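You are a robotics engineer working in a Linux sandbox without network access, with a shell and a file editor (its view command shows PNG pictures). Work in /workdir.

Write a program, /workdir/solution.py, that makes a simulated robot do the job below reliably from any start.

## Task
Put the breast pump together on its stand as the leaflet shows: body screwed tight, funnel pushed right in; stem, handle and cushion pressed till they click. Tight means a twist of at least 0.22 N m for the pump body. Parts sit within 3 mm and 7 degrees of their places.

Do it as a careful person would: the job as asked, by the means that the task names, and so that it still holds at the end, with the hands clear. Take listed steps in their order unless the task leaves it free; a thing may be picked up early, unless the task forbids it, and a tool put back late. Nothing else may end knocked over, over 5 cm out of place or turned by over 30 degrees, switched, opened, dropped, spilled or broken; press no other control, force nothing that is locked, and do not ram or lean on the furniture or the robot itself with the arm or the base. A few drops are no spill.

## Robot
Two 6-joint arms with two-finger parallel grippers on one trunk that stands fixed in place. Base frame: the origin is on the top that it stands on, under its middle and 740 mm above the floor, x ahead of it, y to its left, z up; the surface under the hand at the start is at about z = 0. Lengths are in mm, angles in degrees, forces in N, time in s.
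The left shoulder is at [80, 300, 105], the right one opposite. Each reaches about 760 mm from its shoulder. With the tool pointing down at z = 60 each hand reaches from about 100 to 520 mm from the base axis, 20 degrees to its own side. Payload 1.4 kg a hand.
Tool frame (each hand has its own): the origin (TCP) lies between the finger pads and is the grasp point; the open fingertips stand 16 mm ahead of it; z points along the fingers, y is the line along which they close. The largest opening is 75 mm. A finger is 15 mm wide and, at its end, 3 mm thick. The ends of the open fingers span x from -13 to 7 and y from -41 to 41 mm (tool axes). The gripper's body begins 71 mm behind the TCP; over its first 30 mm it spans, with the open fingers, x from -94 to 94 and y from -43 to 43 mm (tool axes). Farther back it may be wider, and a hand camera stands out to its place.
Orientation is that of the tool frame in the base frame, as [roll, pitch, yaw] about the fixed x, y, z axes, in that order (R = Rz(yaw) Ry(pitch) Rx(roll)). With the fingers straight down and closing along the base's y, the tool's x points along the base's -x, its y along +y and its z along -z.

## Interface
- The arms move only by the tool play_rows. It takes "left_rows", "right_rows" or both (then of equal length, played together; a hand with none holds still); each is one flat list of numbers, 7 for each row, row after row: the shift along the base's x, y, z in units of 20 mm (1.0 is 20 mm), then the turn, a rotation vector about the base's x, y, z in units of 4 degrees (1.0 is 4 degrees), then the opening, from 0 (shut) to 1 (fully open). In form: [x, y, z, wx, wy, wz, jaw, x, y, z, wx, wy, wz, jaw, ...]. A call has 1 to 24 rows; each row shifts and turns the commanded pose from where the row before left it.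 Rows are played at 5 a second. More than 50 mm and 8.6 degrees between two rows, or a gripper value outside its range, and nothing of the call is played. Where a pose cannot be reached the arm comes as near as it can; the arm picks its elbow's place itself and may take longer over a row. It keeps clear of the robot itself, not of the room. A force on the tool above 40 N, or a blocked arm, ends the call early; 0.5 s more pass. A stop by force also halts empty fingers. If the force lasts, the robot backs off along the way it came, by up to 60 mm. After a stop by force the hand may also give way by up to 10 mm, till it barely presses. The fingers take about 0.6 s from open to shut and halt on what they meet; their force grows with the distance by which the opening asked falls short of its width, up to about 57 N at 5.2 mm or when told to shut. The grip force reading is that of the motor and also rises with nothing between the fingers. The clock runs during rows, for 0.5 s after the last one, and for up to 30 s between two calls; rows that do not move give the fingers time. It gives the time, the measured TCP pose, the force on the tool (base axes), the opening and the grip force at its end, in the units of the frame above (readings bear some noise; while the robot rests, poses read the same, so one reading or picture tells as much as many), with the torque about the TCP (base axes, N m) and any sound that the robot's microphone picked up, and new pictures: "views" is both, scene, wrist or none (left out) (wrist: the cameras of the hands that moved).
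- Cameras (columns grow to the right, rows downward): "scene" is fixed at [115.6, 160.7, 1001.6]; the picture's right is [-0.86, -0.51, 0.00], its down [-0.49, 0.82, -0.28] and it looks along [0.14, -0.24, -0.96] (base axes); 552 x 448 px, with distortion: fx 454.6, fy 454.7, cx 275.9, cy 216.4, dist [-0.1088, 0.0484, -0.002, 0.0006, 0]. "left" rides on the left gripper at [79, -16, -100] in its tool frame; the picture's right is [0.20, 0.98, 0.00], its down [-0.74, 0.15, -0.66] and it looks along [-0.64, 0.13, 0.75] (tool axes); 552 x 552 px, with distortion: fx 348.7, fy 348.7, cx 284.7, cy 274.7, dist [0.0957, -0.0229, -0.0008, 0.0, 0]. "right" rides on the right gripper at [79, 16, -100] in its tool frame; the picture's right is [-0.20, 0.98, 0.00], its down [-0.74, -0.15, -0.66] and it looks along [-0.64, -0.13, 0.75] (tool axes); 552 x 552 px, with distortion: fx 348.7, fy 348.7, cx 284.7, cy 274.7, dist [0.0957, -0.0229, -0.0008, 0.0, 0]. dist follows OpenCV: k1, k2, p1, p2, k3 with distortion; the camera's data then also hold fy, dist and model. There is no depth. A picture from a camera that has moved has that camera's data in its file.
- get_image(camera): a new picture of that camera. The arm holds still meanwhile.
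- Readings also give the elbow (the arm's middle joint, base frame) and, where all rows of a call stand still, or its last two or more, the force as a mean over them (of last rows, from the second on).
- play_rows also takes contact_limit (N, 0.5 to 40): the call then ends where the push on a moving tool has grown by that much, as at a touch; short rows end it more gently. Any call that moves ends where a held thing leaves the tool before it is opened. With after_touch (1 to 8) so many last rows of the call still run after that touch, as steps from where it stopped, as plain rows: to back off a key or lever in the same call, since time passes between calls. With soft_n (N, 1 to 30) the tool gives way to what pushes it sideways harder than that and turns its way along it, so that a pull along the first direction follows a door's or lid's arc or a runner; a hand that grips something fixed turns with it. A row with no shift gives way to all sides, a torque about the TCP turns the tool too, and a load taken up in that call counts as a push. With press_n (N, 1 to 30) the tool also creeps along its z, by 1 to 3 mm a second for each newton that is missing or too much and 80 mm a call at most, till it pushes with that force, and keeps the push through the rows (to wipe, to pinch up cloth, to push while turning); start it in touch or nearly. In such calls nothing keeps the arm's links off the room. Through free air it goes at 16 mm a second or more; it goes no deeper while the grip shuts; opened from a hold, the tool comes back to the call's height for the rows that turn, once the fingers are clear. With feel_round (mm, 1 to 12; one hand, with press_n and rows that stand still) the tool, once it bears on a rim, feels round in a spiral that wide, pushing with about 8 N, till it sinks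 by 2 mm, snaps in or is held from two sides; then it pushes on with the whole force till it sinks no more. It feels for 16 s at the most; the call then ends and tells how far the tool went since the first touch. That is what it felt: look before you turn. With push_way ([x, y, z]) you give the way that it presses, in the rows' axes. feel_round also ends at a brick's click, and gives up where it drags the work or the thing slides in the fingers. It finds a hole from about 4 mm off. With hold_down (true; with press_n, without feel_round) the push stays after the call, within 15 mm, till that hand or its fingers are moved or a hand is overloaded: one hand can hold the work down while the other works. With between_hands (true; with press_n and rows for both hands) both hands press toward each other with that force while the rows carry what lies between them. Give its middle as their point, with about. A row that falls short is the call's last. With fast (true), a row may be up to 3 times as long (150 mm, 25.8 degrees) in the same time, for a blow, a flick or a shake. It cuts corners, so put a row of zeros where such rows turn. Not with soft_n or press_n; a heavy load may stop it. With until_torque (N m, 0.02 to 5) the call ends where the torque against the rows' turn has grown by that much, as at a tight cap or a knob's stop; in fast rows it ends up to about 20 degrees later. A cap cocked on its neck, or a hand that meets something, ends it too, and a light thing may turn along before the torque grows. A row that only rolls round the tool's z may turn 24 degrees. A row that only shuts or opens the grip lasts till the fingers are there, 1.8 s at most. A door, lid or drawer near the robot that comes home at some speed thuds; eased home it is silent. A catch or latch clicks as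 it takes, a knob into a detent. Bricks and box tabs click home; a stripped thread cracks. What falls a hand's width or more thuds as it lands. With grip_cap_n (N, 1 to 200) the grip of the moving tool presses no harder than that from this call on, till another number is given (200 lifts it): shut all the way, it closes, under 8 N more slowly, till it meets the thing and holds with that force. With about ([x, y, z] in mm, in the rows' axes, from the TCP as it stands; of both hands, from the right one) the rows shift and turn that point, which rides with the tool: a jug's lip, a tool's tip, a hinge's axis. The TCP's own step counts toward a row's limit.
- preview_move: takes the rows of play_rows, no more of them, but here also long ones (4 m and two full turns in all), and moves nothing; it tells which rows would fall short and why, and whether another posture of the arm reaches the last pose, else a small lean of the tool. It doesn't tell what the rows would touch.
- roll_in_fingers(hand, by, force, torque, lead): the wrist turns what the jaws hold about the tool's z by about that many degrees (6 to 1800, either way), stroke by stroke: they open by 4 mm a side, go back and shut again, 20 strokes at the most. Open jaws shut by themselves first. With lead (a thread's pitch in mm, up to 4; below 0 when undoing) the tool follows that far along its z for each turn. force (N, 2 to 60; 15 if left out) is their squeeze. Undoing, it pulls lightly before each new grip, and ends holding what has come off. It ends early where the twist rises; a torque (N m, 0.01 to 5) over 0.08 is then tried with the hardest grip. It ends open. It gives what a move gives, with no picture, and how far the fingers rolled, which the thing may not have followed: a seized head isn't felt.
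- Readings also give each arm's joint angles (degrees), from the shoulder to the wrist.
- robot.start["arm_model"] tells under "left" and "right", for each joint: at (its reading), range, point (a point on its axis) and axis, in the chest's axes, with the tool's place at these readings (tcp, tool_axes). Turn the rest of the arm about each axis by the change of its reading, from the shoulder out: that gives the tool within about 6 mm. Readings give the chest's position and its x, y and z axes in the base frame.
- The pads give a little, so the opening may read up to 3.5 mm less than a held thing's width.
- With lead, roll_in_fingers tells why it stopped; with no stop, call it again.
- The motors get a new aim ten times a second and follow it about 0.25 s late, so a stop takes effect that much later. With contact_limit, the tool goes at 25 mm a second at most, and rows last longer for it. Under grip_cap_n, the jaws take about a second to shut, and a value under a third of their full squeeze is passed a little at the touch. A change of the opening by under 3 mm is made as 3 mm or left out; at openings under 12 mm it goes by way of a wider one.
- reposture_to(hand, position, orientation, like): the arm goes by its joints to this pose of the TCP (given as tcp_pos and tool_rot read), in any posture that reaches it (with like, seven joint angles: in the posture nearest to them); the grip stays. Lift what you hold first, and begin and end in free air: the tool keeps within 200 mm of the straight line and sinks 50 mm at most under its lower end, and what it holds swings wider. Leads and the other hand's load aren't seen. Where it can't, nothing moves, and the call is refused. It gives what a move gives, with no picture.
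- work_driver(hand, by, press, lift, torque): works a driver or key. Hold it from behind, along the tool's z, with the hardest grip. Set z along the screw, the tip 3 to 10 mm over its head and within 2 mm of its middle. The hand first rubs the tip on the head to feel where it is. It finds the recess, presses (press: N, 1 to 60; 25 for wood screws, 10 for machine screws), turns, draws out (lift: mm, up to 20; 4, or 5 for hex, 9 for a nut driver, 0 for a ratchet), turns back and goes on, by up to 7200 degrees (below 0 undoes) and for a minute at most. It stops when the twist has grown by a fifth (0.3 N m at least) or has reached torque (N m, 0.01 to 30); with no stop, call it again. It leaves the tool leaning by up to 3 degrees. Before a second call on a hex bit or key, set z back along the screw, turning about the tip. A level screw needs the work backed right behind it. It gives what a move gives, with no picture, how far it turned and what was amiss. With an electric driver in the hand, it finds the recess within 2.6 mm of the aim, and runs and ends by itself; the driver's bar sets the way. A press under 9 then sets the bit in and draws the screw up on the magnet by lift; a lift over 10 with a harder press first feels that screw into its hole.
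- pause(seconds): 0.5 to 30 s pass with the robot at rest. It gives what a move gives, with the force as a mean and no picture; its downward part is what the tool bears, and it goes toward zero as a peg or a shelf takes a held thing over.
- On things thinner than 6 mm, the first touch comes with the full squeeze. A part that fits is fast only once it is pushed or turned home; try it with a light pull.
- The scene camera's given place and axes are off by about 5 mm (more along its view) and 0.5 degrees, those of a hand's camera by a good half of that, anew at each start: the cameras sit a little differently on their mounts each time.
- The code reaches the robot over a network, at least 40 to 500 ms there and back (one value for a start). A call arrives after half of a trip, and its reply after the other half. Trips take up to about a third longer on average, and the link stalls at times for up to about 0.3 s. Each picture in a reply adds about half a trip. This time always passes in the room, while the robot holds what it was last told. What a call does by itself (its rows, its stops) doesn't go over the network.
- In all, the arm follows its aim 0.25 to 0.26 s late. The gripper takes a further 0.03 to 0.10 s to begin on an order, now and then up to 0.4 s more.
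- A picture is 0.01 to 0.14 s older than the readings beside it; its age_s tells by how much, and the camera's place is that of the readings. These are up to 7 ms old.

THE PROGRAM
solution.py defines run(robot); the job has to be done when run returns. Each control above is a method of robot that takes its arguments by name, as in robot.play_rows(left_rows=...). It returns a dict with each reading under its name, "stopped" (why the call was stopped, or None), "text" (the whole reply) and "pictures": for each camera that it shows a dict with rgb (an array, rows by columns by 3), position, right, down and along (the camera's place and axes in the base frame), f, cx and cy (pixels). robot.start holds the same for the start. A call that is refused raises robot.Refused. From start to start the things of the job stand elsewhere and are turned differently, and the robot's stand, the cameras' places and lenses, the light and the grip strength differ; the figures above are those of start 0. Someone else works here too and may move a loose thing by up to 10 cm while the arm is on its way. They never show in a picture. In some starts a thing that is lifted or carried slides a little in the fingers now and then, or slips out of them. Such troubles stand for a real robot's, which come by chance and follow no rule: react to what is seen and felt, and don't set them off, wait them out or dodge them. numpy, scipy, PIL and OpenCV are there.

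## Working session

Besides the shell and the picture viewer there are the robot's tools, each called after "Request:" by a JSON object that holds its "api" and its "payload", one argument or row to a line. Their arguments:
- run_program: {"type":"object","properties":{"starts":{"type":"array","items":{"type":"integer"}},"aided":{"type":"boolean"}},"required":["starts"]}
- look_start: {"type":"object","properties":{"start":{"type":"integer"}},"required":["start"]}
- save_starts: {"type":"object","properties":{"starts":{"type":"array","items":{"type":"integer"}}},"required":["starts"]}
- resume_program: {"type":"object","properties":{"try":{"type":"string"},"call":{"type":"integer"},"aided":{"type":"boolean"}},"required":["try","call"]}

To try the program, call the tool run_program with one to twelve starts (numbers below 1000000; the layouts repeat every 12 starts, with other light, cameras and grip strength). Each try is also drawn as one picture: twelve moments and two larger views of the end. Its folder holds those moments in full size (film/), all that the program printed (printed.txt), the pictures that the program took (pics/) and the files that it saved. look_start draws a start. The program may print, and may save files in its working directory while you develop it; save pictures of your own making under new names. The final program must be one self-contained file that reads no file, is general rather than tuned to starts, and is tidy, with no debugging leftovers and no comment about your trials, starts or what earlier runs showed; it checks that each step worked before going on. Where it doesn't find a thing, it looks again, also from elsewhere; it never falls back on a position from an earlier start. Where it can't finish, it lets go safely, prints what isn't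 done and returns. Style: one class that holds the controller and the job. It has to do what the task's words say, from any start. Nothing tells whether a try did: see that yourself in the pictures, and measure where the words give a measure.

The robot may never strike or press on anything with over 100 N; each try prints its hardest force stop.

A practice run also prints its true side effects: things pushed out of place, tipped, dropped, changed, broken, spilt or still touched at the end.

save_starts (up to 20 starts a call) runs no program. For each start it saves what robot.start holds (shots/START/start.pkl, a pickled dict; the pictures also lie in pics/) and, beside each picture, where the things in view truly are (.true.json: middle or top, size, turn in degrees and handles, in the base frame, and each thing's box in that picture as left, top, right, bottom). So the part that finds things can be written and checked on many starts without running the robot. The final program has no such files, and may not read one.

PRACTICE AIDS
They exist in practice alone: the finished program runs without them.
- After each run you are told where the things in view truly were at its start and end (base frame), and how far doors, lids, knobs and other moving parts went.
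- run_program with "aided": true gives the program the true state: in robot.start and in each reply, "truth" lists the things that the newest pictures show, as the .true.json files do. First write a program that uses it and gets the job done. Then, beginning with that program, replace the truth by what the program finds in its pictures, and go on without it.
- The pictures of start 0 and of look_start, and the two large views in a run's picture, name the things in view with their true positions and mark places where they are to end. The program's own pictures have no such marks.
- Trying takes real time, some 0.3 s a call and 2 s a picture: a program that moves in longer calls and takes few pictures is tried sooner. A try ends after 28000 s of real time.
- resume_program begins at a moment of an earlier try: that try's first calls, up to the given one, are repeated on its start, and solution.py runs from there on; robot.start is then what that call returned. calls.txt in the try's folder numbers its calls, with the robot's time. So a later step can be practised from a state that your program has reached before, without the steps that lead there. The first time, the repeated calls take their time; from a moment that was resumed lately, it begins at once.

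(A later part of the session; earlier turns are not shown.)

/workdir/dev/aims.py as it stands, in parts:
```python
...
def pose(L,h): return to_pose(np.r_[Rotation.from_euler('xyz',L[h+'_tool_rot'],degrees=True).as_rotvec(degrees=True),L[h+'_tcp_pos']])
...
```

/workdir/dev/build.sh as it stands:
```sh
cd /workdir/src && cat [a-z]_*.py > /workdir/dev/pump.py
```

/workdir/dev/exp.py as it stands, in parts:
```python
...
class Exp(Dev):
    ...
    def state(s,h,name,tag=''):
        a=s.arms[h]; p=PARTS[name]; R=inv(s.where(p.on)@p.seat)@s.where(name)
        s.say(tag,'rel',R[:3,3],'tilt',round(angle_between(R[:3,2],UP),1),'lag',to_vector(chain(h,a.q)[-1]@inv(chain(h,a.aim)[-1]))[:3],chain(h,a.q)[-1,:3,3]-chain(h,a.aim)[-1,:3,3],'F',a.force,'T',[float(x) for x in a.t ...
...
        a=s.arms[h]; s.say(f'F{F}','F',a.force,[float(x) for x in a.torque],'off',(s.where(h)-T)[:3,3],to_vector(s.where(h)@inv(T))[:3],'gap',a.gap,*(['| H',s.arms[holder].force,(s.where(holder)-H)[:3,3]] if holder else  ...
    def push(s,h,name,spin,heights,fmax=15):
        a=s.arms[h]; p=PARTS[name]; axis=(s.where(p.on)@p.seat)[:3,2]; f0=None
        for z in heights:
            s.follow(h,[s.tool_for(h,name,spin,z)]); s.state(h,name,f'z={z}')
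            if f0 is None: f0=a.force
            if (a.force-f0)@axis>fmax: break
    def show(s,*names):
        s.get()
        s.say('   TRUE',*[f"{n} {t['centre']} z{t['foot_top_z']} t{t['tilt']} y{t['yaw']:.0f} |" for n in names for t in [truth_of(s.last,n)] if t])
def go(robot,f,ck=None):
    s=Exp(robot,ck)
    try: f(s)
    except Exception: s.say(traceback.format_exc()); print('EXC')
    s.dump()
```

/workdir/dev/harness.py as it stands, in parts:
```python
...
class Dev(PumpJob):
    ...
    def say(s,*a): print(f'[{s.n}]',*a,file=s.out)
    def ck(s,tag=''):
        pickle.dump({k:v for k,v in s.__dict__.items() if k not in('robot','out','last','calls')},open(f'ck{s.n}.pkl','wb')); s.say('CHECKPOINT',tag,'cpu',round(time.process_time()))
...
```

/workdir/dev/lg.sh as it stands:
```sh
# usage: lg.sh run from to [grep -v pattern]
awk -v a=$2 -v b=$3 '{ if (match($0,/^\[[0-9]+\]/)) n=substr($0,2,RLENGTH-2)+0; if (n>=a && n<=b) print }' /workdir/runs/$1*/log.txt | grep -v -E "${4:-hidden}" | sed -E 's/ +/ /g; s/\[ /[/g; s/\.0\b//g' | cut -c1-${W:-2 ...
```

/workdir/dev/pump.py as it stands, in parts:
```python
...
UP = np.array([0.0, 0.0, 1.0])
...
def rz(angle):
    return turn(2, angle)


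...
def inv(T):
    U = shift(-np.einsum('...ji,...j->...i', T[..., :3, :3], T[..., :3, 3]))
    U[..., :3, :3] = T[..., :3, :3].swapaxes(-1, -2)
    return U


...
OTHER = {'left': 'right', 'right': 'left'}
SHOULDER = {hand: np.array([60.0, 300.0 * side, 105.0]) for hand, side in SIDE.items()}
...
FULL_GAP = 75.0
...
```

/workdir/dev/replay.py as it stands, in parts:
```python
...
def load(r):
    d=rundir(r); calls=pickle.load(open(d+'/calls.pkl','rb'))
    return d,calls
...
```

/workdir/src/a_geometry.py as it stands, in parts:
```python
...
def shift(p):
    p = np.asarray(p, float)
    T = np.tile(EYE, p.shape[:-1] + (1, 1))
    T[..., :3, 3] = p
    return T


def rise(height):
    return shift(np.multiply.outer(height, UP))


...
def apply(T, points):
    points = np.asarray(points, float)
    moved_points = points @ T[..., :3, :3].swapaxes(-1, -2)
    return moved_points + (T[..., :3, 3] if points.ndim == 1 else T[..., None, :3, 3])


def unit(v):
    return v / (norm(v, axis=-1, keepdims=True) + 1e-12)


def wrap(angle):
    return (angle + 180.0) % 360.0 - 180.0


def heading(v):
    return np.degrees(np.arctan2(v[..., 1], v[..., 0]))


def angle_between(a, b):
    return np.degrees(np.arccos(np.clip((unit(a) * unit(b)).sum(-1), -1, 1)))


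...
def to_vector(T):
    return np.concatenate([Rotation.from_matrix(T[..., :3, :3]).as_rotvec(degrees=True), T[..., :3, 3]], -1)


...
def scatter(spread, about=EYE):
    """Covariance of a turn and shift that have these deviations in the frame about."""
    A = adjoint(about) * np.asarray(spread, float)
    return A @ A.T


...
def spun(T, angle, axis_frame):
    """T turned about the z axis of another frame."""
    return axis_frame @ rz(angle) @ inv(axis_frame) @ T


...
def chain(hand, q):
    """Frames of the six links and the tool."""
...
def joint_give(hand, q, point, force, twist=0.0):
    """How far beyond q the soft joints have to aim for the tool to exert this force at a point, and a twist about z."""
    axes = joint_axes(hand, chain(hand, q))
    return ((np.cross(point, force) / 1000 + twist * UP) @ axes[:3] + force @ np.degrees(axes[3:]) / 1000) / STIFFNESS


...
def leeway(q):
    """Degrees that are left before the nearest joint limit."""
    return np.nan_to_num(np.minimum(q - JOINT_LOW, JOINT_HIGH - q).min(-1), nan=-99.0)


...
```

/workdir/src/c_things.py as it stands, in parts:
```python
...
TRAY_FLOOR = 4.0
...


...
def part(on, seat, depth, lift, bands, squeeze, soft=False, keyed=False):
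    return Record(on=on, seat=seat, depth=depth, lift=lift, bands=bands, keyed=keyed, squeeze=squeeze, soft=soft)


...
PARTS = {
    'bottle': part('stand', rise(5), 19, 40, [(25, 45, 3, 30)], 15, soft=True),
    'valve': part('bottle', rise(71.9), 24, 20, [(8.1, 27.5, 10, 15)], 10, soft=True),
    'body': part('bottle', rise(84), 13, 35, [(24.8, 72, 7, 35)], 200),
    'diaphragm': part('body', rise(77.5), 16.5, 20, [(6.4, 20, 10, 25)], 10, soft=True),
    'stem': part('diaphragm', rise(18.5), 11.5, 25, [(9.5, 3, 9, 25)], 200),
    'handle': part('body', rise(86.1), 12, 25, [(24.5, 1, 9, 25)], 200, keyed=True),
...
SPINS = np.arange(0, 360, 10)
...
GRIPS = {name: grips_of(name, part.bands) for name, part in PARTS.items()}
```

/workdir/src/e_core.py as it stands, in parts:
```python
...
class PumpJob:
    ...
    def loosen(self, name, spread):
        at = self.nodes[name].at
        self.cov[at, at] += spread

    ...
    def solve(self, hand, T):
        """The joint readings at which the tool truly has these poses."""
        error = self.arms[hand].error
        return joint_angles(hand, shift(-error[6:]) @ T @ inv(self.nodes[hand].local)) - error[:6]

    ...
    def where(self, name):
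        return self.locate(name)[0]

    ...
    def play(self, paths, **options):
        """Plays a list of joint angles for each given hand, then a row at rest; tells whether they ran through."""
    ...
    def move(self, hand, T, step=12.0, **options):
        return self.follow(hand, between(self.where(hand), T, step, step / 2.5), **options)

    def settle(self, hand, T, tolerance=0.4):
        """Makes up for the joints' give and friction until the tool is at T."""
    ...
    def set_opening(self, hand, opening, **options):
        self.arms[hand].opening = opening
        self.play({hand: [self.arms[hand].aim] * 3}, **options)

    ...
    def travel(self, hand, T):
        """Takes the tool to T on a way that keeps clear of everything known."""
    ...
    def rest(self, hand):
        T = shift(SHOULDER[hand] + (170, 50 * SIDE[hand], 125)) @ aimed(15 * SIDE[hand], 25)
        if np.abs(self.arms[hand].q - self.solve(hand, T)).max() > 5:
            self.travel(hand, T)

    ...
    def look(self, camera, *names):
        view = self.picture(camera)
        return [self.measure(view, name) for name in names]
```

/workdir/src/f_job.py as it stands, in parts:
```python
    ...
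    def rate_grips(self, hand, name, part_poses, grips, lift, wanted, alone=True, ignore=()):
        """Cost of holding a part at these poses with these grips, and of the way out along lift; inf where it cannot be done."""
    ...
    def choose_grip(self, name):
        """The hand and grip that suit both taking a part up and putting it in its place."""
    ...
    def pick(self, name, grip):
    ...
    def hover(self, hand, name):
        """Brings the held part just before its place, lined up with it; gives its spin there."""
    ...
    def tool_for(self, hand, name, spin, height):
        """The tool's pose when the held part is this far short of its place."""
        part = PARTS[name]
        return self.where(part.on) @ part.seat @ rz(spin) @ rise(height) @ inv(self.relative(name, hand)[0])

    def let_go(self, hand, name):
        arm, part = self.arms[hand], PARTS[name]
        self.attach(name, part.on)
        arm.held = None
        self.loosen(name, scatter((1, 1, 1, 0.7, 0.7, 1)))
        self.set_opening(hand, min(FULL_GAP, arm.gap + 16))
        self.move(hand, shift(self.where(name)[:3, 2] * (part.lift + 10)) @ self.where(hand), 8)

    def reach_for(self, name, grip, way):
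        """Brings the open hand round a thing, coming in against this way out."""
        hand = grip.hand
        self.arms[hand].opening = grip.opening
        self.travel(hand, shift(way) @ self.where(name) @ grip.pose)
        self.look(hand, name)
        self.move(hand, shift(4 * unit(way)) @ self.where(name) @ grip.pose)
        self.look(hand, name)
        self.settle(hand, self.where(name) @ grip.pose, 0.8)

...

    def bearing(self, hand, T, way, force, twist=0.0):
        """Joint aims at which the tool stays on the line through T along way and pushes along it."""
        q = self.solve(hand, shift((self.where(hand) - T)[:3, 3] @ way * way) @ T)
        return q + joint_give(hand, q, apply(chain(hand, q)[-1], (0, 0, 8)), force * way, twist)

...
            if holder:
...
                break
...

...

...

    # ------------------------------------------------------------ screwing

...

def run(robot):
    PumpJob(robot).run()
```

```bash
cd /workdir; python - <<'E'
p='src/f_job.py'; s=open(p).read()
a=s.index("    # ------------------------------------------------------------ screwing"); b=s.index("def run(robot):")
s=s[:a]+'''    def reach_for(self, name, grip, way):
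        """Brings the open hand round a thing, coming in against this way out."""
        hand = grip.hand
        self.arms[hand].opening = grip.opening
        self.travel(hand, shift(way) @ self.where(name) @ grip.pose)
        self.look(hand, name)
        self.move(hand, shift(4 * unit(way)) @ self.where(name) @ grip.pose)
        self.look(hand, name)
        self.settle(hand, self.where(name) @ grip.pose, 0.8)

    # ------------------------------------------------------------ pressing

    def bearing(self, hand, T, way, force, twist=0.0):
        """Joint aims at which the tool stays on the line through T along way and pushes along it."""
        q = self.solve(hand, shift((self.where(hand) - T)[:3, 3] @ way * way) @ T)
        return q + joint_give(hand, q, apply(chain(hand, q)[-1], (0, 0, 8)), force * way, twist)

    def press(self, hand, T, way, forces, holder=None):
        """Pushes harder and harder till something clicks; the holder pushes back. Gives the last force."""
        arm, self.heard = self.arms[hand], ''
        held_at = self.where(holder) if holder else None
        for force in forces:
            paths = {hand: [self.bearing(hand, T, way, force)] * 2}
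            if holder:
                q = self.solve(holder, held_at @ rise(0.2 * force))
                paths[holder] = [q + joint_give(holder, q, held_at[:3, 3], 0.7 * force * held_at[:3, 2])] * 2
            done = not self.play(paths)
            self.rec(hand, T, force, holder, held_at)
            if done or 'click' in self.heard or norm(arm.force) > 29:
                break
        return force

    def ease_off(self, poses):
        """Takes the load off these hands, which end at the given poses."""
        self.play({hand: np.linspace(self.arms[hand].aim, self.solve(hand, T), 5)[1:] for hand, T in poses.items()})
        for hand in poses:
            self.arms[hand].trim = np.zeros(6)

    def choose_hold(self, hand, facing):
        """The best grip on the handle's cap for pushing back in this direction."""
        grips, T = GRIPS['handle'], self.where('handle')
        askew = angle_between((T @ grips.pose)[..., :3, 2], facing)
        cost = (askew / 25) ** 2 + self.rate_grips(hand, 'handle', T, grips, 30 * UP, np.isfinite(grips.cost) & (askew < 45), alone=False)
        k = np.unravel_index(cost.argmin(), cost.shape)
        return Record(cost=cost[k], hand=hand, pose=grips.pose[k], opening=grips.opening[k[0], 0])

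    # ------------------------------------------------------------ screwing

    def best_stroke(self, hand, wanted):
        """The grip on the body from which the hand can turn it best by the wanted angle, and how far."""
        grips, way = GRIPS['body'], int(np.sign(wanted))
        cost = self.rate_grips(hand, 'body', self.where('body'), grips, UP * 20, True, alone=False)
        reach = np.cumprod([np.roll(np.isfinite(cost), -way * k, 1) for k in range(20)], 0).sum(0) * 10 - 10
        middle = np.take_along_axis(cost, (np.arange(len(SPINS)) + way * (np.minimum(reach, abs(wanted)) // 20).astype(int)) % len(SPINS), 1)
        k = np.unravel_index((np.minimum(reach, abs(wanted)) - 7 * (cost + grips.cost) - 7 * middle).argmax(), cost.shape)
        return Record(hand=hand, pose=grips.pose[k], width=grips.width[k[0], 0], opening=grips.opening[k[0], 0],
                      angle=way * min(reach[k], abs(wanted)))

    def twist(self, hand, angle, force):
        """Turns the gripped body about its axis, pressing down with this force; gives the tool's unloaded pose."""
        T = self.where(hand)
        poses = spun(T, np.linspace(0, angle, int(abs(angle) // 5) + 2), self.where('body'))
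        poses = poses[np.cumprod(leeway(self.solve(hand, poses)) > 1) > 0]
        if force:
            self.press(hand, T, -UP, [force])
        self.play({hand: [self.bearing(hand, rise(-0.2 * force) @ P, -UP, force) for P in poses]})
        self.rec(hand, poses[-1], force)
        return poses[-1]

    def tighten(self, hand, T):
        """Presses the bottle firmly into the stand, so that it cannot turn along, and twists on; tells whether the body is tight."""
        arm, axis = self.arms[hand], self.where('body')
        force = self.press(hand, T, -UP, (14, 20, 24))
        before = arm.torque[2]
        for angle in range(3, 16, 3):
            P = spun(T, -angle, axis)
            self.play({hand: [self.bearing(hand, P, -UP, force)]})
            self.rec(hand, P, force)
            if arm.torque[2] - before > TIGHT:
                break
        tight = arm.torque[2] - before > TIGHT
        self.ease_off({hand: P})
        return tight

    def release_body(self, hand, gripped_at):
        turned = to_vector(self.where(hand) @ inv(gripped_at))[2]
        self.nodes['body'].local = self.nodes['body'].local @ rz(turned)
        self.loosen('body', scatter((0.3, 0.3, 4, 0.2, 0.2, 0.7)))
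        self.loosen('bottle', scatter((1.5, 1.5, 0, 0.5, 0.5, 0)))
        self.loosen('stand', scatter((0, 0, 0, 1.5, 1.5, 0)))
        self.set_opening(hand, FULL_GAP)
        self.move(hand, rise(20) @ self.where(hand))
        return turned


'''+s[b:]
open(p,'w').write(s)
p='src/c_things.py'; s=open(p).read()
a=s.index("HOLDS = {"); s=s[:a].rstrip('\n')+'\n\n\n'
s=s.replace("PITCH = 3.0\n","TIGHT = 0.33\n")
open(p,'w').write(s)
p='dev/exp.py'; s=open(p).read()
s=s.replace("    def push(","""    def rec(s,h,T,F,holder=None,H=None):
        a=s.arms[h]; s.say(f'F{F}','F',a.force,[float(x) for x in a.torque],'off',(s.where(h)-T)[:3,3],to_vector(s.where(h)@inv(T))[:3],'gap',a.gap,*(['| H',s.arms[holder].force,(s.where(holder)-H)[:3,3]] if holder else []))
    def push(""")
open(p,'w').write(s)
E
sh dev/build.sh
cat > solution.py <<'E'
import sys; sys.path.insert(0,'/workdir/dev')
from exp import *
def f(s):
    h='left'; a=s.arms[h]
    g=s.best_stroke(h,-60); s.reach_for('body',g,20*UP); s.set_opening(h,0,grip_cap_n=200); T=s.where(h)
    P=s.twist(h,-30,10); s.say('tight',s.tighten(h,P)); s.release_body(h,T); s.look(h,'body'); s.show('stand','bottle','body')
    want=heading(s.where('body')[:3,3]-SHOULDER['right'])+25
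    for k in range(3):
        d=wrap(want-heading(s.where('body')[:3,0])); s.say('to turn',d)
        if abs(d)<8: break
        g=s.best_stroke(h,d); s.reach_for('body',g,20*UP); s.set_opening(h,0,grip_cap_n=200); T=s.where(h)
        s.twist(h,g.angle,0); s.release_body(h,T); s.look(h,'body'); s.show('stand','bottle','body')
    s.rest(h); s.look('scene','stand','bottle','body'); s.ck()
    for name in ('diaphragm','stem'):
        g=s.choose_grip(name); h=g.hand; s.say(name,h,g.cost,angle_between(g.pose[:3,2],-UP))
        s.pick(name,g); s.state(h,name,'held')
        spin=s.hover(h,name); s.ck(); d=PARTS[name].depth
        s.push(h,name,spin,np.arange(d,-3,-3.),6); s.show('bottle','body',name)
        s.press(h,s.where(h),-UP,(5,) if name=='diaphragm' else (5,10,14,18,22,25)); s.ease_off({h:s.tool_for(h,name,spin,0)}); s.state(h,name)
        s.let_go(h,name); s.look(h,name); s.rest(h); s.rest(OTHER[h]); s.show('stand','bottle','body','diaphragm',name); s.ck()
def run(robot): go(robot,f,'/workdir/runs/016_start0/ck339.pkl')
E
```

```text
(no output)
```

Request:
{"api": "resume_program", "payload": {
  "try": "016_start0",
  "call": 339,
  "aided": true
}}

```text
start 0: the program ran to its end; ended at 630 s after 141 calls; force stops 0; side effects: none; picture: runs/020_start0/film.png
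truly, at the start (base frame, mm): pump stand middle [407.0, -47.0, 12.0], turned -99.0 degrees; milk collecting bottle middle [405.0, 180.0, 52.0], turned -90.0 degrees; duckbill valve middle [316.0, 194.0, 23.0], turned -164.0 degrees; pump diaphragm middle [294.0, -163.0, 15.0], turned -10.0 degrees; pump funnel middle [354.0, -282.0, 39.0], turned -91.0 degrees; pump body middle [395.0, 285.0, 51.0], turned -90.0 degrees; pull stem middle [276.0, -338.0, 21.0], turned -91.0 degrees; pump handle middle [415.0, -355.0, 56.0], turned -91.0 degrees; funnel cushion middle [339.0, -384.0, 19.0], turned -91.0 degrees; blue drying tray middle [348.0, -334.0, 53.0], turned -91.0 degrees; grey drying tray middle [350.0, 240.0, 16.0], turned -90.0 degrees; folded blue t-shirt middle [594.0, 344.0, 30.0], turned 91.0 degrees; folded grey t-shirt middle [598.0, 351.0, 10.0], turned 89.0 degrees; yellow whale t-shirt middle [604.0, -447.0, 33.0], its own corners (two of the hem, then the upper outer ends) [[692.0, -412.0, 13.0], [610.0, -407.0, 2.0], [527.0, -379.0, 4.0], [639.0, -539.0, 1.0]], the middle of its top edge [523.0, -485.0, 6.0], 21% lying open; breast pump leaflet middle [621.0, 5.0, 133.0], turned -87.0 degrees
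truly, at the end (base frame, mm): pump stand middle [407.0, -45.0, 12.0], turned -100.0 degrees; milk collecting bottle middle [408.0, -45.0, 53.0], turned 138.0 degrees; pump diaphragm middle [407.0, -45.0, 182.0], turned -1.0 degrees; pump funnel middle [354.0, -282.0, 39.0], turned -91.0 degrees; pump body middle [403.0, -54.0, 136.0], turned 60.0 degrees; pull stem middle [407.0, -45.0, 201.0], turned -45.0 degrees; pump handle middle [415.0, -355.0, 56.0], turned -91.0 degrees; funnel cushion middle [339.0, -384.0, 19.0], turned -91.0 degrees; blue drying tray middle [348.0, -334.0, 53.0], turned -91.0 degrees; grey drying tray middle [350.0, 240.0, 16.0], turned -90.0 degrees; folded blue t-shirt middle [594.0, 344.0, 30.0], turned 91.0 degrees; folded grey t-shirt middle [598.0, 351.0, 10.0], turned 89.0 degrees; yellow whale t-shirt middle [604.0, -447.0, 33.0], its own corners (two of the hem, then the upper outer ends) [[692.0, -412.0, 13.0], [610.0, -407.0, 2.0], [527.0, -379.0, 4.0], [639.0, -539.0, 1.0]], the middle of its top edge [523.0, -485.0, 6.0], 21% lying open
```

```bash
cd /workdir; W=200 sh dev/lg.sh 020 150 600 | sed -E 's/z\[0, 24\] t0 //; s/tilt [0-9.]+ lag \[[^]]*\] //' | grep -v -E "^\[[0-9]+\] (left|right|scene) (body|stand|bottle) q0\.[5-9]"
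```

```text
[349] F10 F [-1.7 1.9 5.2] [-0.07, -0.07, -0.04] off [-0.1 0.5 -3.3] [0.4 0.3 -0. ] gap 47.9
[350] F10 F [-3.8 3.4 10.4] [0.06, 0.06, 0.16] off [0.6 0.6 -4.3] [-0. 0.1 1.4] gap 47.9
[351] F14 F [-2.2 1.7 16.7] [0.16, 0.05, 0.15] off [0.3 0.9 -5.3] [-0.1 0.2 0.9] gap 47.9
[352] F20 F [-2.8 2.3 20.4] [0.08, 0.01, 0.08] off [-0.8 2.6 -8.6] [0.4 0.5 0.8] gap 47.9
[353] F24 F [-2.7 0.9 21. ] [0.06, 0.05, 0.1] off [-1.3 2.6 -13.8] [0.6 0.7 0.8] gap 47.9
[354] F24 F [-3.5 3.7 29.8] [0.13, 0.07, 0.2] off [-1.4 2.3 -15.5] [0.3 0.7 1.8] gap 47.9
[355] F24 F [-4.5 4.7 28.8] [0.04, 0.05, 0.32] off [-1.4 1.5 -15.5] [0. 0.5 1.8] gap 47.9
[356] F24 F [-6.7 4.7 25.6] [0.07, -0.11, 0.35] off [0.1 0.6 -15.6] [0. 0.9 2.3] gap 47.9
[357] F24 F [-8.1 5.2 25. ] [-0.01, -0.22, 0.47] off [0.4 0.2 -15.6] [-0.3 0.8 2.4] gap 47.9
[358] tight True
[362] TRUE stand [407, -45, 12] y-100 | bottle [407, -45, 53] z[5, 101] t0 y-19 | body [408, -34, 136] z[89, 183] t0 y-97 |
[362] to turn 158.36447078883168
[370] F0 F [-1.4 4.8 0.1] [-0.03, 0.01, -0.07] off [-0.2 1. -0.1] [0.3 0. -0.1] gap 48.4
[374] TRUE stand [407, -45, 12] y-100 | bottle [408, -45, 53] z[5, 101] t0 y111 | body [399, -51, 136] z[89, 183] t0 y33 |
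[374] to turn 27.98477029117143
[381] F0 F [-4.6 7.4 0. ] [-0.05, 0.11, -0.08] off [-0.7 -0.9 -0.9] [0.1 0.4 -0.5] gap 48.1
[385] TRUE stand [407, -45, 12] y-100 | bottle [407, -45, 53] z[5, 101] t0 y138 | body [402, -54, 136] z[89, 183] t0 y60 |
[385] to turn 1.275435894845998
[388] CHECKPOINT cpu 4
[388] diaphragm right 0.8912312826820881 35.00000000016366
[391] right diaphragm q0.60 s1.00 sur1 [0.2 0. -0.1 0.6 1.3 0. ] e[0.2 -0. 0. ] t0
[393] right diaphragm q0.67 s1.00 sur2 [0.4 0.4 -0.2 -0.1 1. 0.5] e[0.5 0.5 0.1] t0
[397] right diaphragm q0.66 s1.00 sur0 [0.2 0.3 0. 0.2 0.3 -0.3] e[0.4 0.7 0.2] t0
[404] right diaphragm q0.62 s0.80 sur1 [0.3 0.5 1.9 -0.3 0.1 0.2] e[1.7 0.4 0.5] t0
[404] held rel [-157.9 38.6 -135.7] [-0.3 0.7 -1.7] F [0. 0.5 -0.8] T [-0.01, -0.02, 0.01] gap 8.3 22.2
[406] right diaphragm q0.61 s0.80 sur0 [0.2 0.3 0.5 0.2 0. -0.2] e[2.4 0.3 -0.1] t1
[408] left diaphragm q0.72 s0.90 sur1 [-0.4 0.3 0.1 0.5 0. 0.1] e[2.8 0.4 0. ] t1
[414] right diaphragm q0.57 s0.81 sur0 [-0.1 0.2 0.1 -0.2 -0.3 0. ] e[3.5 0.4 0.8] t1
[415] left diaphragm q0.71 s0.86 sur1 [-0.7 0. 0.2 0.1 -0.1 -0.1] e[3.5 0.3 0.7] t1
[419] CHECKPOINT cpu 7
[420] z=16.5 rel [0.4 0.9 17.6] [-0.2 0.2 -0.2] F [0.9 0.3 0.9] T [-0.02, 0.02, 0] gap 8.3 21.9
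[421] z=13.5 rel [0.4 1. 14.1] [-0.3 0.1 -0.7] F [1.3 1.3 2. ] T [-0.03, 0.01, 0.02] gap 8.3 21.7
[422] z=10.5 rel [-0.5 1.5 11. ] [-1.1 -0.3 -0.7] F [2.4 1.3 1.3] T [-0.02, 0.03, 0.04] gap 8.3 22.1
[423] z=7.5 rel [-0.1 1.1 8.1] [-0.6 -0.2 -0.6] F [3.3 0.6 2.3] T [-0.02, 0.04, 0.02] gap 8.3 21.6
[424] z=4.5 rel [0.5 0.8 4.5] [-0.1 0.2 -1.2] F [3.6 1.4 1.9] T [-0.01, 0.01, 0.01] gap 8.3 21.6
[425] z=1.5 rel [0.2 1. 1.5] [-0.4 0. -1.2] F [1.8 0.3 0.3] T [-0.01, 0.01, 0] gap 8.3 21.5
[426] z=-1.5 rel [1.6 0.4 -0.8] [0.7 0.8 -0.6] F [2.8 2.2 3.4] T [-0.01, 0.03, 0.02] gap 8.3 21.7
[427] TRUE bottle [407, -45, 53] z[5, 101] t0 y138 | body [402, -54, 136] z[89, 183] t0 y60 | diaphragm [407, -44, 182] z[167, 196] t0 y0 |
[428] F5 F [1.1 0.6 6.8] [-0.02, 0.11, -0.01] off [-1.1 0.4 -1.7] [-0.1 0.2 0.1] gap 8.3
[429] rel [0.7 -0. -0.6] [0.2 0.6 -0.6] F [2.4 3.4 2.6] T [0.03, -0.01, 0.01] gap 8.3 21.3
[432] right diaphragm q0.75 s0.55 sur2 [0.4 -0.1 0.1 -0.4 1.1 -0.7] e[2.8 0.8 -0.1] t0
[435] TRUE stand [407, -45, 12] y-100 | bottle [407, -45, 53] z[5, 101] t0 y138 | body [402, -54, 136] z[89, 183] t0 y60 | diaphragm [407, -45, 182] z[167, 196] t0 y-1 | diaphragm [407, -4
[435] CHECKPOINT cpu 7
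[435] stem right 1.1825435357485543 28.00000000021554
[438] right stem q0.72 s1.00 sur1 [0.4 -0.3 -0. 1.8 0.9 0.3] e[0.5 0.1 -0.5] t0
[440] right stem q0.69 s0.84 sur1 [0.3 -0.2 0. 0.4 -0.1 0.5] e[1.1 -1.1 -0.5] t0
[442] right stem q0.51 s0.85 sur1 [0.2 -0.3 0. 0.7 0.6 -0.5] e[1.1 -1.3 -0.4] t0
[449] right stem q0.46 s0.76 sur1 [-0.5 -0.1 0. 0.2 0.9 -0.5] e[1.7 -2.1 0.2] t0
[449] held rel [-130.8 -296.6 -141.9] [-0.4 -0.5 -0.4] F [0. 0.3 -1.1] T [0.01, -0.03, -0.02] gap 17.6 57.2
[451] right diaphragm q0.70 s0.55 sur2 [0.1 0.2 0. 0.9 -0.9 -0.2] e[2.2 1.5 -0.5] t0
[451] right stem q0.60 s0.77 sur5 [-0.8 0.7 -0. 0.6 2.2 -1.4] e[3.6 1.1 -0.1] t0
[453] left diaphragm q0.73 s0.48 sur1 [-0.1 0.7 0. 0.3 -0.2 0.3] e[2.4 1.2 -0.5] t0
[453] left stem q0.73 s0.31 sur0 [0.3 0.1 0. -0. -0.2 0.5] e[4. 1.1 -0.4] t0
[459] right diaphragm q0.68 s0.43 sur0 [0.3 -0.1 0. 0. 0.2 -0.2] e[2.6 1.2 -0.4] t0
[459] right stem q0.46 s0.76 sur2 [-0.7 0.4 -0. 0.2 0.8 -0.6] e[3. 0.8 -0.8] t1
[460] left diaphragm q0.75 s0.47 sur1 [-0.1 0.5 -0. 0.1 -0.3 0.1] e[2.6 1.2 -0.4] t0
[460] left stem q0.65 s0.30 sur0 [-0. 0.1 -0. 0.1 0. 0.2] e[3. 1.8 0.2] t1
[461] CHECKPOINT cpu 9
[462] z=11.5 rel [-0.4 -0.8 11.5] [-1.1 -1.7 -0.8] F [2.4 2.3 2.4] T [0.01, 0.04, -0.02] gap 17.6 57.3
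[463] z=8.5 rel [0. 0.3 9. ] [-0.7 -0.7 -0.3] F [2.9 1.8 2.3] T [-0.03, 0.05, -0.01] gap 17.6 57
[464] z=5.5 rel [0.1 1. 5.1] [-0.6 0.1 -1.3] F [1.6 1.7 2.1] T [-0.02, 0.02, 0.01] gap 17.6 57.3
[465] z=2.5 rel [0. 0.6 2.3] [-0.7 -0.4 -1. ] F [2.5 2.1 2.1] T [-0.02, 0.02, 0.01] gap 17.6 57.3
[466] z=-0.5 rel [2.1 1.1 0.8] [1.2 -0.1 0.4] F [2.8 2. 4.1] T [-0.01, 0.03, -0.01] gap 17.6 56.9
[467] TRUE bottle [408, -45, 53] z[5, 101] t1 y138 | body [403, -53, 136] z[89, 184] t1 y60 | stem [408, -43, 203] z[186, 219] t0 y-45 |
[468] F5 F [1. 0.2 7.9] [-0.04, 0.04, 0.01] off [-1. -0.8 -0.9] [0.1 -0.1 -0. ] gap 17.6
[469] F10 F [0.2 -0.7 11.8] [0, 0.02, 0.04] off [-1.3 0.6 -2. ] [-0.2 -0. 0.1] gap 17.6
[470] F14 F [-0.9 -0.7 14.4] [0.04, 0.03, 0] off [-0.7 0.1 -2.9] [-0.3 0.1 0. ] gap 17.6
[471] F18 F [-3.3 -2.3 16.9] [0.07, -0.1, -0.02] off [0.2 0.4 -4. ] [-0.1 0.1 -0. ] gap 17.6
[472] ! play_rows None ['heard: snap']
[472] F22 F [-3.5 -2.5 19.5] [0.07, 0.03, -0.01] off [-2.3 -1.3 -6.9] [-0.6 0.9 -0. ] gap 17.6
[473] F25 F [-1.7 -1. 23.1] [0.04, 0.04, 0.03] off [-3.5 -1.2 -11.8] [-0.8 0.9 0.1] gap 17.6
[474] rel [-0.1 0.4 0.6] [-0.1 0.3 0.6] F [-1.3 -1.6 -2.4] T [-0.01, -0.02, 0.02] gap 17.6 57
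[477] right stem q0.51 s0.84 sur1 [0.7 -0.2 0.1 -0.4 0.5 -0.8] e[2.7 1.5 1.2] t0
[480] TRUE stand [407, -45, 12] y-100 | bottle [408, -45, 53] z[5, 101] t0 y138 | body [403, -54, 136] z[89, 183] t0 y60 | diaphragm [407, -45, 182] z[167, 196] t0 y-1 | stem [407, -45, 20
[480] CHECKPOINT cpu 9
```

```bash
cd /workdir; python - <<'E'
import pickle
for c in pickle.load(open('runs/020_start0/calls.pkl','rb')):
    if 'snap' in c[2]['text']: print({k:v for k,v in c[2].items() if not k.startswith(('left_','right_','chest','text','truth'))})
p='src/f_job.py'; s=open(p).read()
s=s.replace("if done or 'click' in self.heard or","if done or 'snap' in self.heard or 'click' in self.heard or")
open(p,'w').write(s)
p='src/c_things.py'; s=open(p).read()
s=s.replace("part('body', rise(77.5), 16.5","part('body', rise(77.8), 16.5").replace("part('diaphragm', rise(18.5), 11.5","part('diaphragm', rise(18), 12")
open(p,'w').write(s)
E
sh dev/build.sh
cat > solution.py <<'E'
import sys; sys.path.insert(0,'/workdir/dev')
from exp import *
def f(s):
    for name in ('handle','funnel','cushion'):
        g=s.choose_grip(name); h=g.hand; o=OTHER[h]; s.say(name,h,g.cost,angle_between(g.pose[:3,2],-UP))
        s.pick(name,g); s.state(h,name,'held')
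        spin=s.hover(h,name); s.ck(); p=PARTS[name]; d=p.depth
        s.push(h,name,spin,np.arange(d,-3,-4.),5); s.show('bottle','body',name)
        way=-s.where(name)[:3,2]; holder=None
        if name!='handle':
            hold=s.choose_hold(o,way*(-1,-1,1)); H=s.where('handle')@hold.pose; s.say('hold',hold.cost,heading(H[:3,2]),angle_between(H[:3,2],-UP),heading(way))
            s.reach_for('handle',hold,30*UP); s.set_opening(o,0,grip_cap_n=200); holder=o; H=s.where(o); s.say('holder gap',s.arms[o].gap); s.show('bottle','body',name); s.ck()
        s.press(h,s.where(h),way,(5,10,14,18,22,25),holder); s.show('stand','bottle','body',name)
        s.ease_off({h:s.tool_for(h,name,spin,0),**({o:H} if holder else {})}); s.state(h,name)
        s.let_go(h,name); s.look(h,name)
        if holder: s.set_opening(o,75); s.move(o,rise(30)@s.where(o))
        s.rest(h); s.rest(OTHER[h]); s.show('stand','bottle','body',name); s.ck()
def run(robot): go(robot,f,'/workdir/runs/020_start0/ck480.pkl')
E
```

```text
{'stopped': None, 'time': 614.5, "right joints allow a turn about the tool's z of": [120.0, -120.0], 'heard': 'snap', 'pictures': {}}
```

Request:
{"api": "resume_program", "payload": {
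  "try": "020_start0",
  "call": 480,
  "aided": true
}}

```text
start 0: the program ran to its end; ended at 848 s after 165 calls; force stops 0; side effects: pump cushion is still touched; picture: runs/021_start0/film.png
truly, at the start (base frame, mm): pump stand middle [407.0, -47.0, 12.0], turned -99.0 degrees; milk collecting bottle middle [405.0, 180.0, 52.0], turned -90.0 degrees; duckbill valve middle [316.0, 194.0, 23.0], turned -164.0 degrees; pump diaphragm middle [294.0, -163.0, 15.0], turned -10.0 degrees; pump funnel middle [354.0, -282.0, 39.0], turned -91.0 degrees; pump body middle [395.0, 285.0, 51.0], turned -90.0 degrees; pull stem middle [276.0, -338.0, 21.0], turned -91.0 degrees; pump handle middle [415.0, -355.0, 56.0], turned -91.0 degrees; funnel cushion middle [339.0, -384.0, 19.0], turned -91.0 degrees; blue drying tray middle [348.0, -334.0, 53.0], turned -91.0 degrees; grey drying tray middle [350.0, 240.0, 16.0], turned -90.0 degrees; folded blue t-shirt middle [594.0, 344.0, 30.0], turned 91.0 degrees; folded grey t-shirt middle [598.0, 351.0, 10.0], turned 89.0 degrees; yellow whale t-shirt middle [604.0, -447.0, 33.0], its own corners (two of the hem, then the upper outer ends) [[692.0, -412.0, 13.0], [610.0, -407.0, 2.0], [527.0, -379.0, 4.0], [639.0, -539.0, 1.0]], the middle of its top edge [523.0, -485.0, 6.0], 21% lying open; breast pump leaflet middle [621.0, 5.0, 133.0], turned -87.0 degrees
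truly, at the end (base frame, mm): pump stand middle [408.0, -44.0, 12.0], turned -100.0 degrees; milk collecting bottle middle [408.0, -43.0, 53.0], turned 135.0 degrees; pump funnel middle [379.0, -87.0, 164.0], turned -49.0 degrees; pump body middle [402.0, -52.0, 136.0], turned 57.0 degrees; pull stem middle [408.0, -44.0, 202.0], turned -47.0 degrees; pump handle middle [420.0, -25.0, 145.0], turned 57.0 degrees; funnel cushion middle [230.0, -348.0, 205.0], turned -78.0 degrees; blue drying tray middle [349.0, -336.0, 53.0], turned -91.0 degrees; grey drying tray middle [350.0, 240.0, 16.0], turned -90.0 degrees; folded blue t-shirt middle [594.0, 344.0, 30.0], turned 91.0 degrees; folded grey t-shirt middle [598.0, 351.0, 10.0], turned 89.0 degrees; yellow whale t-shirt middle [604.0, -447.0, 33.0], its own corners (two of the hem, then the upper outer ends) [[692.0, -412.0, 13.0], [610.0, -407.0, 2.0], [527.0, -379.0, 4.0], [639.0, -539.0, 1.0]], the middle of its top edge [523.0, -485.0, 6.0], 21% lying open
```

```bash
cd /workdir; W=230 sh dev/lg.sh 021 150 800 | sed -E 's/z\[0, 24\] t0 //; s/tilt [0-9.]+ lag \[[^]]*\] //' | grep -v -E "^\[[0-9]+\] (left|right|scene) (body|stand|bottle) q0\.[5-9]"
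```

```text
[480] handle right 1.883233347702859 28.00000000021554
[483] right handle q0.58 s0.97 sur5 [0.3 0.5 0.3 -0.5 2.1 0.3] e[0.5 -1.8 -0. ] t0
[485] right handle q0.71 s0.88 sur4 [-0.5 0.3 0.3 -0.9 1.4 -0.4] e[1. -1.6 0.1] t0
[488] right handle q0.74 s0.81 sur1 [-0.4 -0.6 -0. -0.3 -0.1 0.2] e[1.3 -1.7 -0.1] t0
[495] right handle q0.61 s0.83 sur1 [-0.5 -1. 0. 0.4 0.1 0.4] e[1.4 -1.6 -0.1] t0
[495] held rel [-246.3 -152.6 -50.2] [0.1 -0.9 -0.1] F [-2.6 -0.1 -1. ] T [0.03, -0.05, 0.01] gap 49.3 57.2
[498] right body q0.49 s0.75 sur4 [-0.1 -0.6 -0.1 1.9 -0.6 -0.8] e[0.7 -0.2 1. ] t0
[498] right handle q0.57 s0.81 sur1 [0.2 0.5 -0.1 0. 0.2 0. ] e[1.8 0.6 1. ] t1
[500] left handle q0.60 s0.86 sur3 [0.2 1.2 -0.3 0.3 0.4 -0.2] e[1.9 0.8 0.8] t1
[504] right handle q0.58 s0.70 sur0 [0. -0.4 0. -0. 0.1 0. ] e[1.6 0.6 1.5] t1
[505] left handle q0.61 s0.78 sur7 [1. 0.9 -0.4 0.6 -0.1 -0.8] e[1.6 0.6 1.5] t1
[506] CHECKPOINT cpu 3
[507] z=12 rel [0.5 0.3 11.6] [-1. -0.8 -1.2] F [2. 1.1 0.6] T [-0.05, 0.01, -0.03] gap 49.3 56.8
[508] z=8 rel [0.2 -0.4 7.2] [-0.6 -1.4 -1.6] F [3.2 3. 2.3] T [-0.05, 0.04, 0.01] gap 49.3 56.5
[509] z=4 rel [0.6 -0. 3.9] [-0.7 -1. -0.9] F [3. 2.5 1.6] T [-0.02, -0.02, -0.02] gap 49.3 56.8
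[510] z=0 rel [-0.7 0.3 0.9] [-1.7 -1.9 0.1] F [4.5 2.1 5.6] T [-0.12, 0.08, -0.03] gap 49.3 57.3
[511] TRUE bottle [407, -45, 53] z[5, 101] t0 y137 | body [402, -54, 136] z[88, 183] t0 y59 | handle [419, -25, 146] z[94, 198] t0 y60 |
[512] F5 F [2.1 1.9 4.5] [-0.07, -0.02, 0.01] off [-0.6 0.1 -1. ] [-0.2 0.1 0.1] gap 49.3
[513] F10 F [-2.6 -1.5 4.9] [-0.01, -0.04, 0.03] off [-1.2 -0.5 -2.3] [-0.3 0.1 0. ] gap 49.3
[514] F14 F [1. 1.2 14.3] [-0.18, 0.12, 0.03] off [-1.3 -0.9 -3.5] [-0.2 -0. -0. ] gap 49.3
[515] F18 F [0.5 -0.7 18. ] [-0.14, 0.09, -0.01] off [-1.2 -1.5 -4.7] [-0.2 0.1 -0.2] gap 49.3
[516] ! play_rows None ['heard: snap']
[516] F22 F [-2.2 -1. 18.9] [-0.05, 0.14, -0.04] off [-2.1 -1.4 -6.4] [-0.3 0.5 -0.1] gap 49.3
[517] TRUE stand [407, -45, 12] y-100 | bottle [407, -45, 53] z[5, 101] t0 y137 | body [402, -53, 136] z[89, 183] t0 y59 | handle [418, -26, 145] z[93, 197] t0 y60 |
[518] rel [0.3 0.8 0. ] [-0.6 0.6 -0. ] F [-0.8 -0.9 -1.5] T [0.11, -0.03, -0.02] gap 49.3 57.3
[521] right handle q0.68 s0.75 sur2 [0.5 0.3 0.5 -0.9 -0.9 -0.2] e[1.5 1.8 0.9] t0
[524] TRUE stand [407, -45, 12] y-100 | bottle [408, -45, 53] z[5, 101] t0 y137 | body [402, -54, 136] z[89, 183] t0 y59 | handle [419, -26, 145] z[93, 197] t0 y60 |
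[524] CHECKPOINT cpu 4
[524] funnel right 0.8656947441592252 0.00011459665254114654
[527] right funnel q0.64 s0.91 sur9 [-0.2 -0.2 -0. 0.2 -2.1 2.3] e[0.6 -1.2 0.2] t0
[529] right funnel q0.66 s0.95 sur12 [-0.1 -0.3 -0.1 0.4 -2.5 2.2] e[0.6 -1.3 0.3] t0
[532] right funnel q0.68 s0.92 sur9 [-0.3 -0.2 0. -0.7 -2. 1.6] e[0.2 -1.3 0.5] t0
[538] right funnel q0.65 s0.95 sur5 [-0.6 0.5 0.3 -1.3 -2.2 1.9] e[1.3 -0.9 0.9] t0
[538] held rel [-209.6 -71.7 110.4] [0.7 -0.4 -0.5] F [0.2 -0.8 -1.4] T [0, -0.07, 0.01] gap 59 57.3
[540] right funnel q0.53 s0.95 sur2 [0.7 -0.1 0.1 -0.2 0.4 0.7] e[1.4 -0.1 0.6] t54
[542] left funnel q0.60 s0.82 sur6 [-1.2 0. 0.2 -0.3 1.3 -0.4] e[2.3 -0.1 0.6] t54
[548] right funnel q0.53 s0.95 sur2 [0.4 -0.3 -0. 0. -0.2 0.9] e[2.4 0.8 0.8] t55
[549] left funnel q0.59 s0.87 sur1 [-0.1 -0.2 0.2 -0.4 0.5 0.1] e[2.4 0.8 0.8] t55
[553] CHECKPOINT cpu 5
[554] z=26 rel [0.2 1.3 27.2] [-1.5 -0.6 1. ] F [0.4 -0.5 0.7] T [0, -0.04, 0] gap 59 56.8
[555] z=22 rel [-0.1 1.3 23.2] [-1.5 -0.8 0.9] F [-0.8 -0.5 -0.4] T [0, 0.02, 0.03] gap 59 57.2
[556] z=18 rel [0.2 0.4 18.2] [-0.3 -0.5 0.4] F [-2.3 -0.6 -1.7] T [0, 0.01, 0.01] gap 59 56.7
[557] z=14 rel [0.1 1. 14.7] [-1.1 -0.4 0.7] F [0.5 0.1 1.3] T [-0.01, 0.04, 0.06] gap 59 57.1
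[558] z=10 rel [0.4 1.6 10.8] [-1.6 -0.1 1. ] F [0.8 -1.1 0.9] T [0.02, 0, 0.01] gap 59 56.8
[559] z=6 rel [0.5 1. 6. ] [-0.6 0.2 0.7] F [-0.9 -2.1 -0.6] T [-0.03, 0.04, 0.03] gap 59 57.2
[560] z=2 rel [-0.2 1.2 1.9] [-1. 0.1 0.1] F [0.4 -0.9 1.1] T [0, 0, 0.04] gap 59 57
[561] z=-2 rel [3. 0.1 -1.4] [0.2 0.3 2.5] F [-1.8 -1.6 2.9] T [0, -0.02, 0.01] gap 59 57
[562] TRUE bottle [408, -44, 53] z[5, 102] t2 y136 | body [405, -51, 137] z[88, 185] t2 y59 | funnel [384, -86, 166] z[115, 217] t55 y-41 |
[562] hold 1.5352362739243506 -100.48714802752664 55.76528430679147 60.153710844340615
[564] left handle q0.53 s0.53 sur55 [0.2 1.1 -0.3 7.6 -0.8 0.2] e[-1.5 -1.8 0.2] t2
[566] left handle q0.43 s0.69 sur25 [1.7 0.6 -0.1 3. 0.9 2.1] e[0.5 -0.6 -1.1] t2
[570] holder gap 49
[571] TRUE bottle [409, -44, 53] z[5, 102] t2 y136 | body [405, -50, 136] z[88, 185] t2 y58 | funnel [384, -85, 166] z[115, 218] t55 y-41 |
[571] CHECKPOINT cpu 6
[572] F5 F [-2.6 -3.2 0.4] [0.04, -0.11, 0.04] off [0.3 0.3 -0.1] [-0.1 -0. -0. ] gap 59 | H [-2.7 3.2 0.5] [-1.5 -2. -1.1]
[573] F10 F [-0.8 -4.4 5.1] [-0.06, 0.03, 0.03] off [0.1 -0.2 -0.8] [-0.2 -0.3 -0.2] gap 59 | H [-3.7 6.6 2.2] [-1.5 -3.1 -1.7]
[574] F14 F [-3.5 -8.6 7.5] [-0.03, -0.04, 0] off [-0. 0.1 -1.3] [-0.2 -0.2 -0.3] gap 59 | H [3.5 5. 7.3] [-2.2 -3.7 -1.8]
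[575] F18 F [-7.6 -11.8 7.8] [-0.12, -0.05, -0.04] off [0.4 0.2 -1.5] [-0.4 0.1 -0.4] gap 59 | H [3.8 6.9 8.7] [-2.4 -4.8 -2. ]
[576] F22 F [-9.7 -13.2 9.8] [0.06, -0.24, -0.1] off [0.4 0.4 -1.5] [-0.5 0.2 -0.4] gap 59 | H [2.5 8.5 7.1] [-2.5 -5.6 -2.4]
[577] F25 F [-7.3 -14.2 13.8] [0.08, -0.01, -0.08] off [0.1 0.3 -2.5] [-0.4 0.1 -0.4] gap 59 | H [3.3 10.8 12.5] [-3.6 -6.4 -1.8]
[578] TRUE stand [407, -45, 12] y-100 | bottle [409, -44, 53] z[5, 102] t1 y136 | body [405, -52, 136] z[88, 184] t1 y59 | funnel [385, -87, 166] z[115, 217] t54 y-42 |
[579] rel [3. -0.7 0.1] [1.1 0.9 2.1] F [0.9 -0.2 0.3] T [0.03, -0.03, -0.03] gap 59 56.5
[582] right funnel q0.55 s0.95 sur6 [1.2 -0.4 -0. 0.6 -0.9 2.3] e[3.1 -0.1 1.7] t56
[587] TRUE stand [407, -45, 12] y-100 | bottle [408, -44, 53] z[5, 101] t0 y135 | body [402, -53, 136] z[89, 183] t0 y58 | funnel [380, -89, 164] z[112, 217] t57 y-46 |
[587] CHECKPOINT cpu 6
[587] cushion right 0.9550364266806401 0.00011459665254114654
[590] right cushion q0.70 s0.93 sur10 [0.1 0.1 0. 0.5 -2.3 1.9] e[0.2 -0.2 -0.3] t0
[592] right cushion q0.66 s0.93 sur12 [-0.1 -0.1 0.1 -1.1 -1.8 2.8] e[0. -0.6 -0.4] t0
[595] right cushion q0.68 s0.93 sur8 [-0.3 0.2 0.1 -1.1 -1.5 1.8] e[-0.1 -0.4 -0.3] t0
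[602] right cushion q0.61 s0.90 sur14 [1.8 1. -0.1 -0.6 0.8 -3.6] e[0.5 -0.1 3.9] t0
[602] held rel [191.7 -211.2 143. ] [0.4 -0.7 -0.5] F [-1.1 -0.2 -1.6] T [0, -0.02, 0.01] gap 44.1 5.1
[604] right funnel q0.28 s0.51 sur9 [1.5 0.1 0.1 -0. -1.5 0.2] e[5.7 1. 3.2] t57
[604] right cushion q0.60 s0.90 sur3 [-0.4 1.3 -0.7 -0.5 -0.1 -0.8] e[0.4 -0.4 0.7] t54
[606] left funnel q0.56 s0.76 sur18 [1.9 -0.2 -0.4 -2.7 -1.6 0.6] e[5.7 1. 3.2] t57
[606] left cushion q0.55 s0.68 sur18 [-0.4 -0.9 0.8 3.3 2.5 -2.1] e[0.3 -0.2 1.6] t54
[612] right funnel q0.58 s0.48 sur13 [1.3 -0.8 -0.2 -1.1 -1.2 0.4] e[3.6 0.1 2.8] t57
[612] right cushion q0.59 s0.89 sur2 [0.1 0.8 -0.3 -0.6 -0.2 0.1] e[2. 0.5 1.7] t55
[613] left funnel q0.55 s0.75 sur5 [0.5 0.2 -0.3 -1.5 0.4 -0.8] e[3. 0.3 2.6] t57
[613] left cushion q0.58 s0.60 sur7 [-0.7 -0.3 0.1 0.8 0.4 -1.4] e[1.9 0.5 1.7] t55
[617] CHECKPOINT cpu 8
[618] z=12 rel [-0.7 -0. 11.7] [-0.2 -0.4 -0.2] F [-0.8 -1.5 -0.9] T [0, 0.03, 0] gap 39.2 7
[619] z=8 rel [-0.7 0.7 8.6] [-0.3 -0.8 0.8] F [-0.6 -1.2 1. ] T [0.01, 0.02, 0.06] gap 39.2 7.1
[620] z=4 rel [-0.7 0.3 4.4] [-0.4 -0.8 0.4] F [-1.8 -0.9 0. ] T [-0.01, 0.03, 0.04] gap 39.2 6.8
[621] z=0 rel [-0.5 -0. 1.1] [-0.6 -1.6 0.4] F [0.2 -1.7 1.7] T [-0.02, 0, 0.06] gap 39.2 7.7
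[622] TRUE bottle [408, -44, 53] z[5, 101] t0 y135 | body [402, -53, 136] z[89, 183] t0 y58 | cushion [367, -110, 182] z[148, 215] t56 y-31 |
[622] hold 1.6097663617421212 -101.45959519205125 56.118957576186595 58.91238756043554
[624] left handle q0.55 s0.53 sur15 [-0.3 -1.2 -0.5 -0.8 2.3 1.1] e[2.5 2.8 -0.5] t0
[626] left handle q0.41 s0.69 sur5 [-1. 0.4 -0.5 0.2 0.9 0.4] e[2. 2.7 0. ] t0
[628] holder gap 48.8
[629] TRUE bottle [408, -44, 53] z[5, 102] t0 y135 | body [403, -53, 136] z[89, 183] t0 y58 | cushion [367, -110, 182] z[148, 215] t56 y-31 |
[629] CHECKPOINT cpu 9
[630] F5 F [-0.5 -1.2 0.7] [-0.02, 0, 0.04] off [0. 0. 0.] [0. 0. 0.] gap 39.2 | H [-2.6 2.3 -0.5] [-0.6 -1.5 -0.8]
[631] F10 F [-1.6 -4.9 3.2] [-0.03, 0.05, 0.06] off [0.3 0.5 -1. ] [0.1 -0.2 0.1] gap 39.2 | H [3.7 2.5 4.2] [-1.5 -2.3 -2. ]
[632] F14 F [-5. -7.3 3.4] [0.06, -0.04, 0.05] off [1. 0.6 -1.1] [-0.1 -0.2 -0. ] gap 39.2 | H [-1.7 7.6 3.5] [-1.2 -3.1 -2.5]
[633] F18 F [-4.3 -7.3 4.6] [0.08, -0.03, 0.02] off [1.6 1.9 -2.2] [-0.2 -0.1 0.2] gap 39.2 | H [1.1 6.3 6.8] [-2.1 -4. -2.5]
[634] F22 F [-2.8 -7.5 6.2] [-0.01, -0.03, 0] off [3.3 2.9 -5.1] [-0.4 -0.2 -0.2] gap 39.2 | H [-0.1 10. 4.9] [-2.7 -6.8 -2.4]
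[635] F25 F [-2.7 -7.5 7.5] [0.02, -0.02, -0.01] off [4.5 4.8 -6.7] [-0.5 -0.2 -0.1] gap 39.2 | H [0.4 8.9 8.8] [-2.8 -7.6 -2.9]
[636] TRUE stand [408, -44, 12] y-100 | bottle [408, -45, 53] z[4, 102] t2 y135 | body [403, -57, 135] z[86, 183] t2 y57 | cushion [367, -113, 180] z[147, 213] t56 y-31 |
[637] rel [0.2 0.2 -0.5] [0.4 0.4 -0.1] F [-0.1 0.6 -1.5] T [0.04, -0.03, 0.01] gap 39.2 7.7
[640] right cushion q0.16 s0.95 sur1 [0.2 -0. -0. -0.2 -0.9 -0.5] e[25.2 25.5 -11.2] t51
[645] TRUE stand [408, -44, 12] y-100 | bottle [408, -43, 53] z[5, 101] t0 y135 | body [402, -52, 136] z[89, 183] t0 y57 | cushion [230, -348, 205] z[177, 233] t21 y-78 |
[645] CHECKPOINT cpu 9
```

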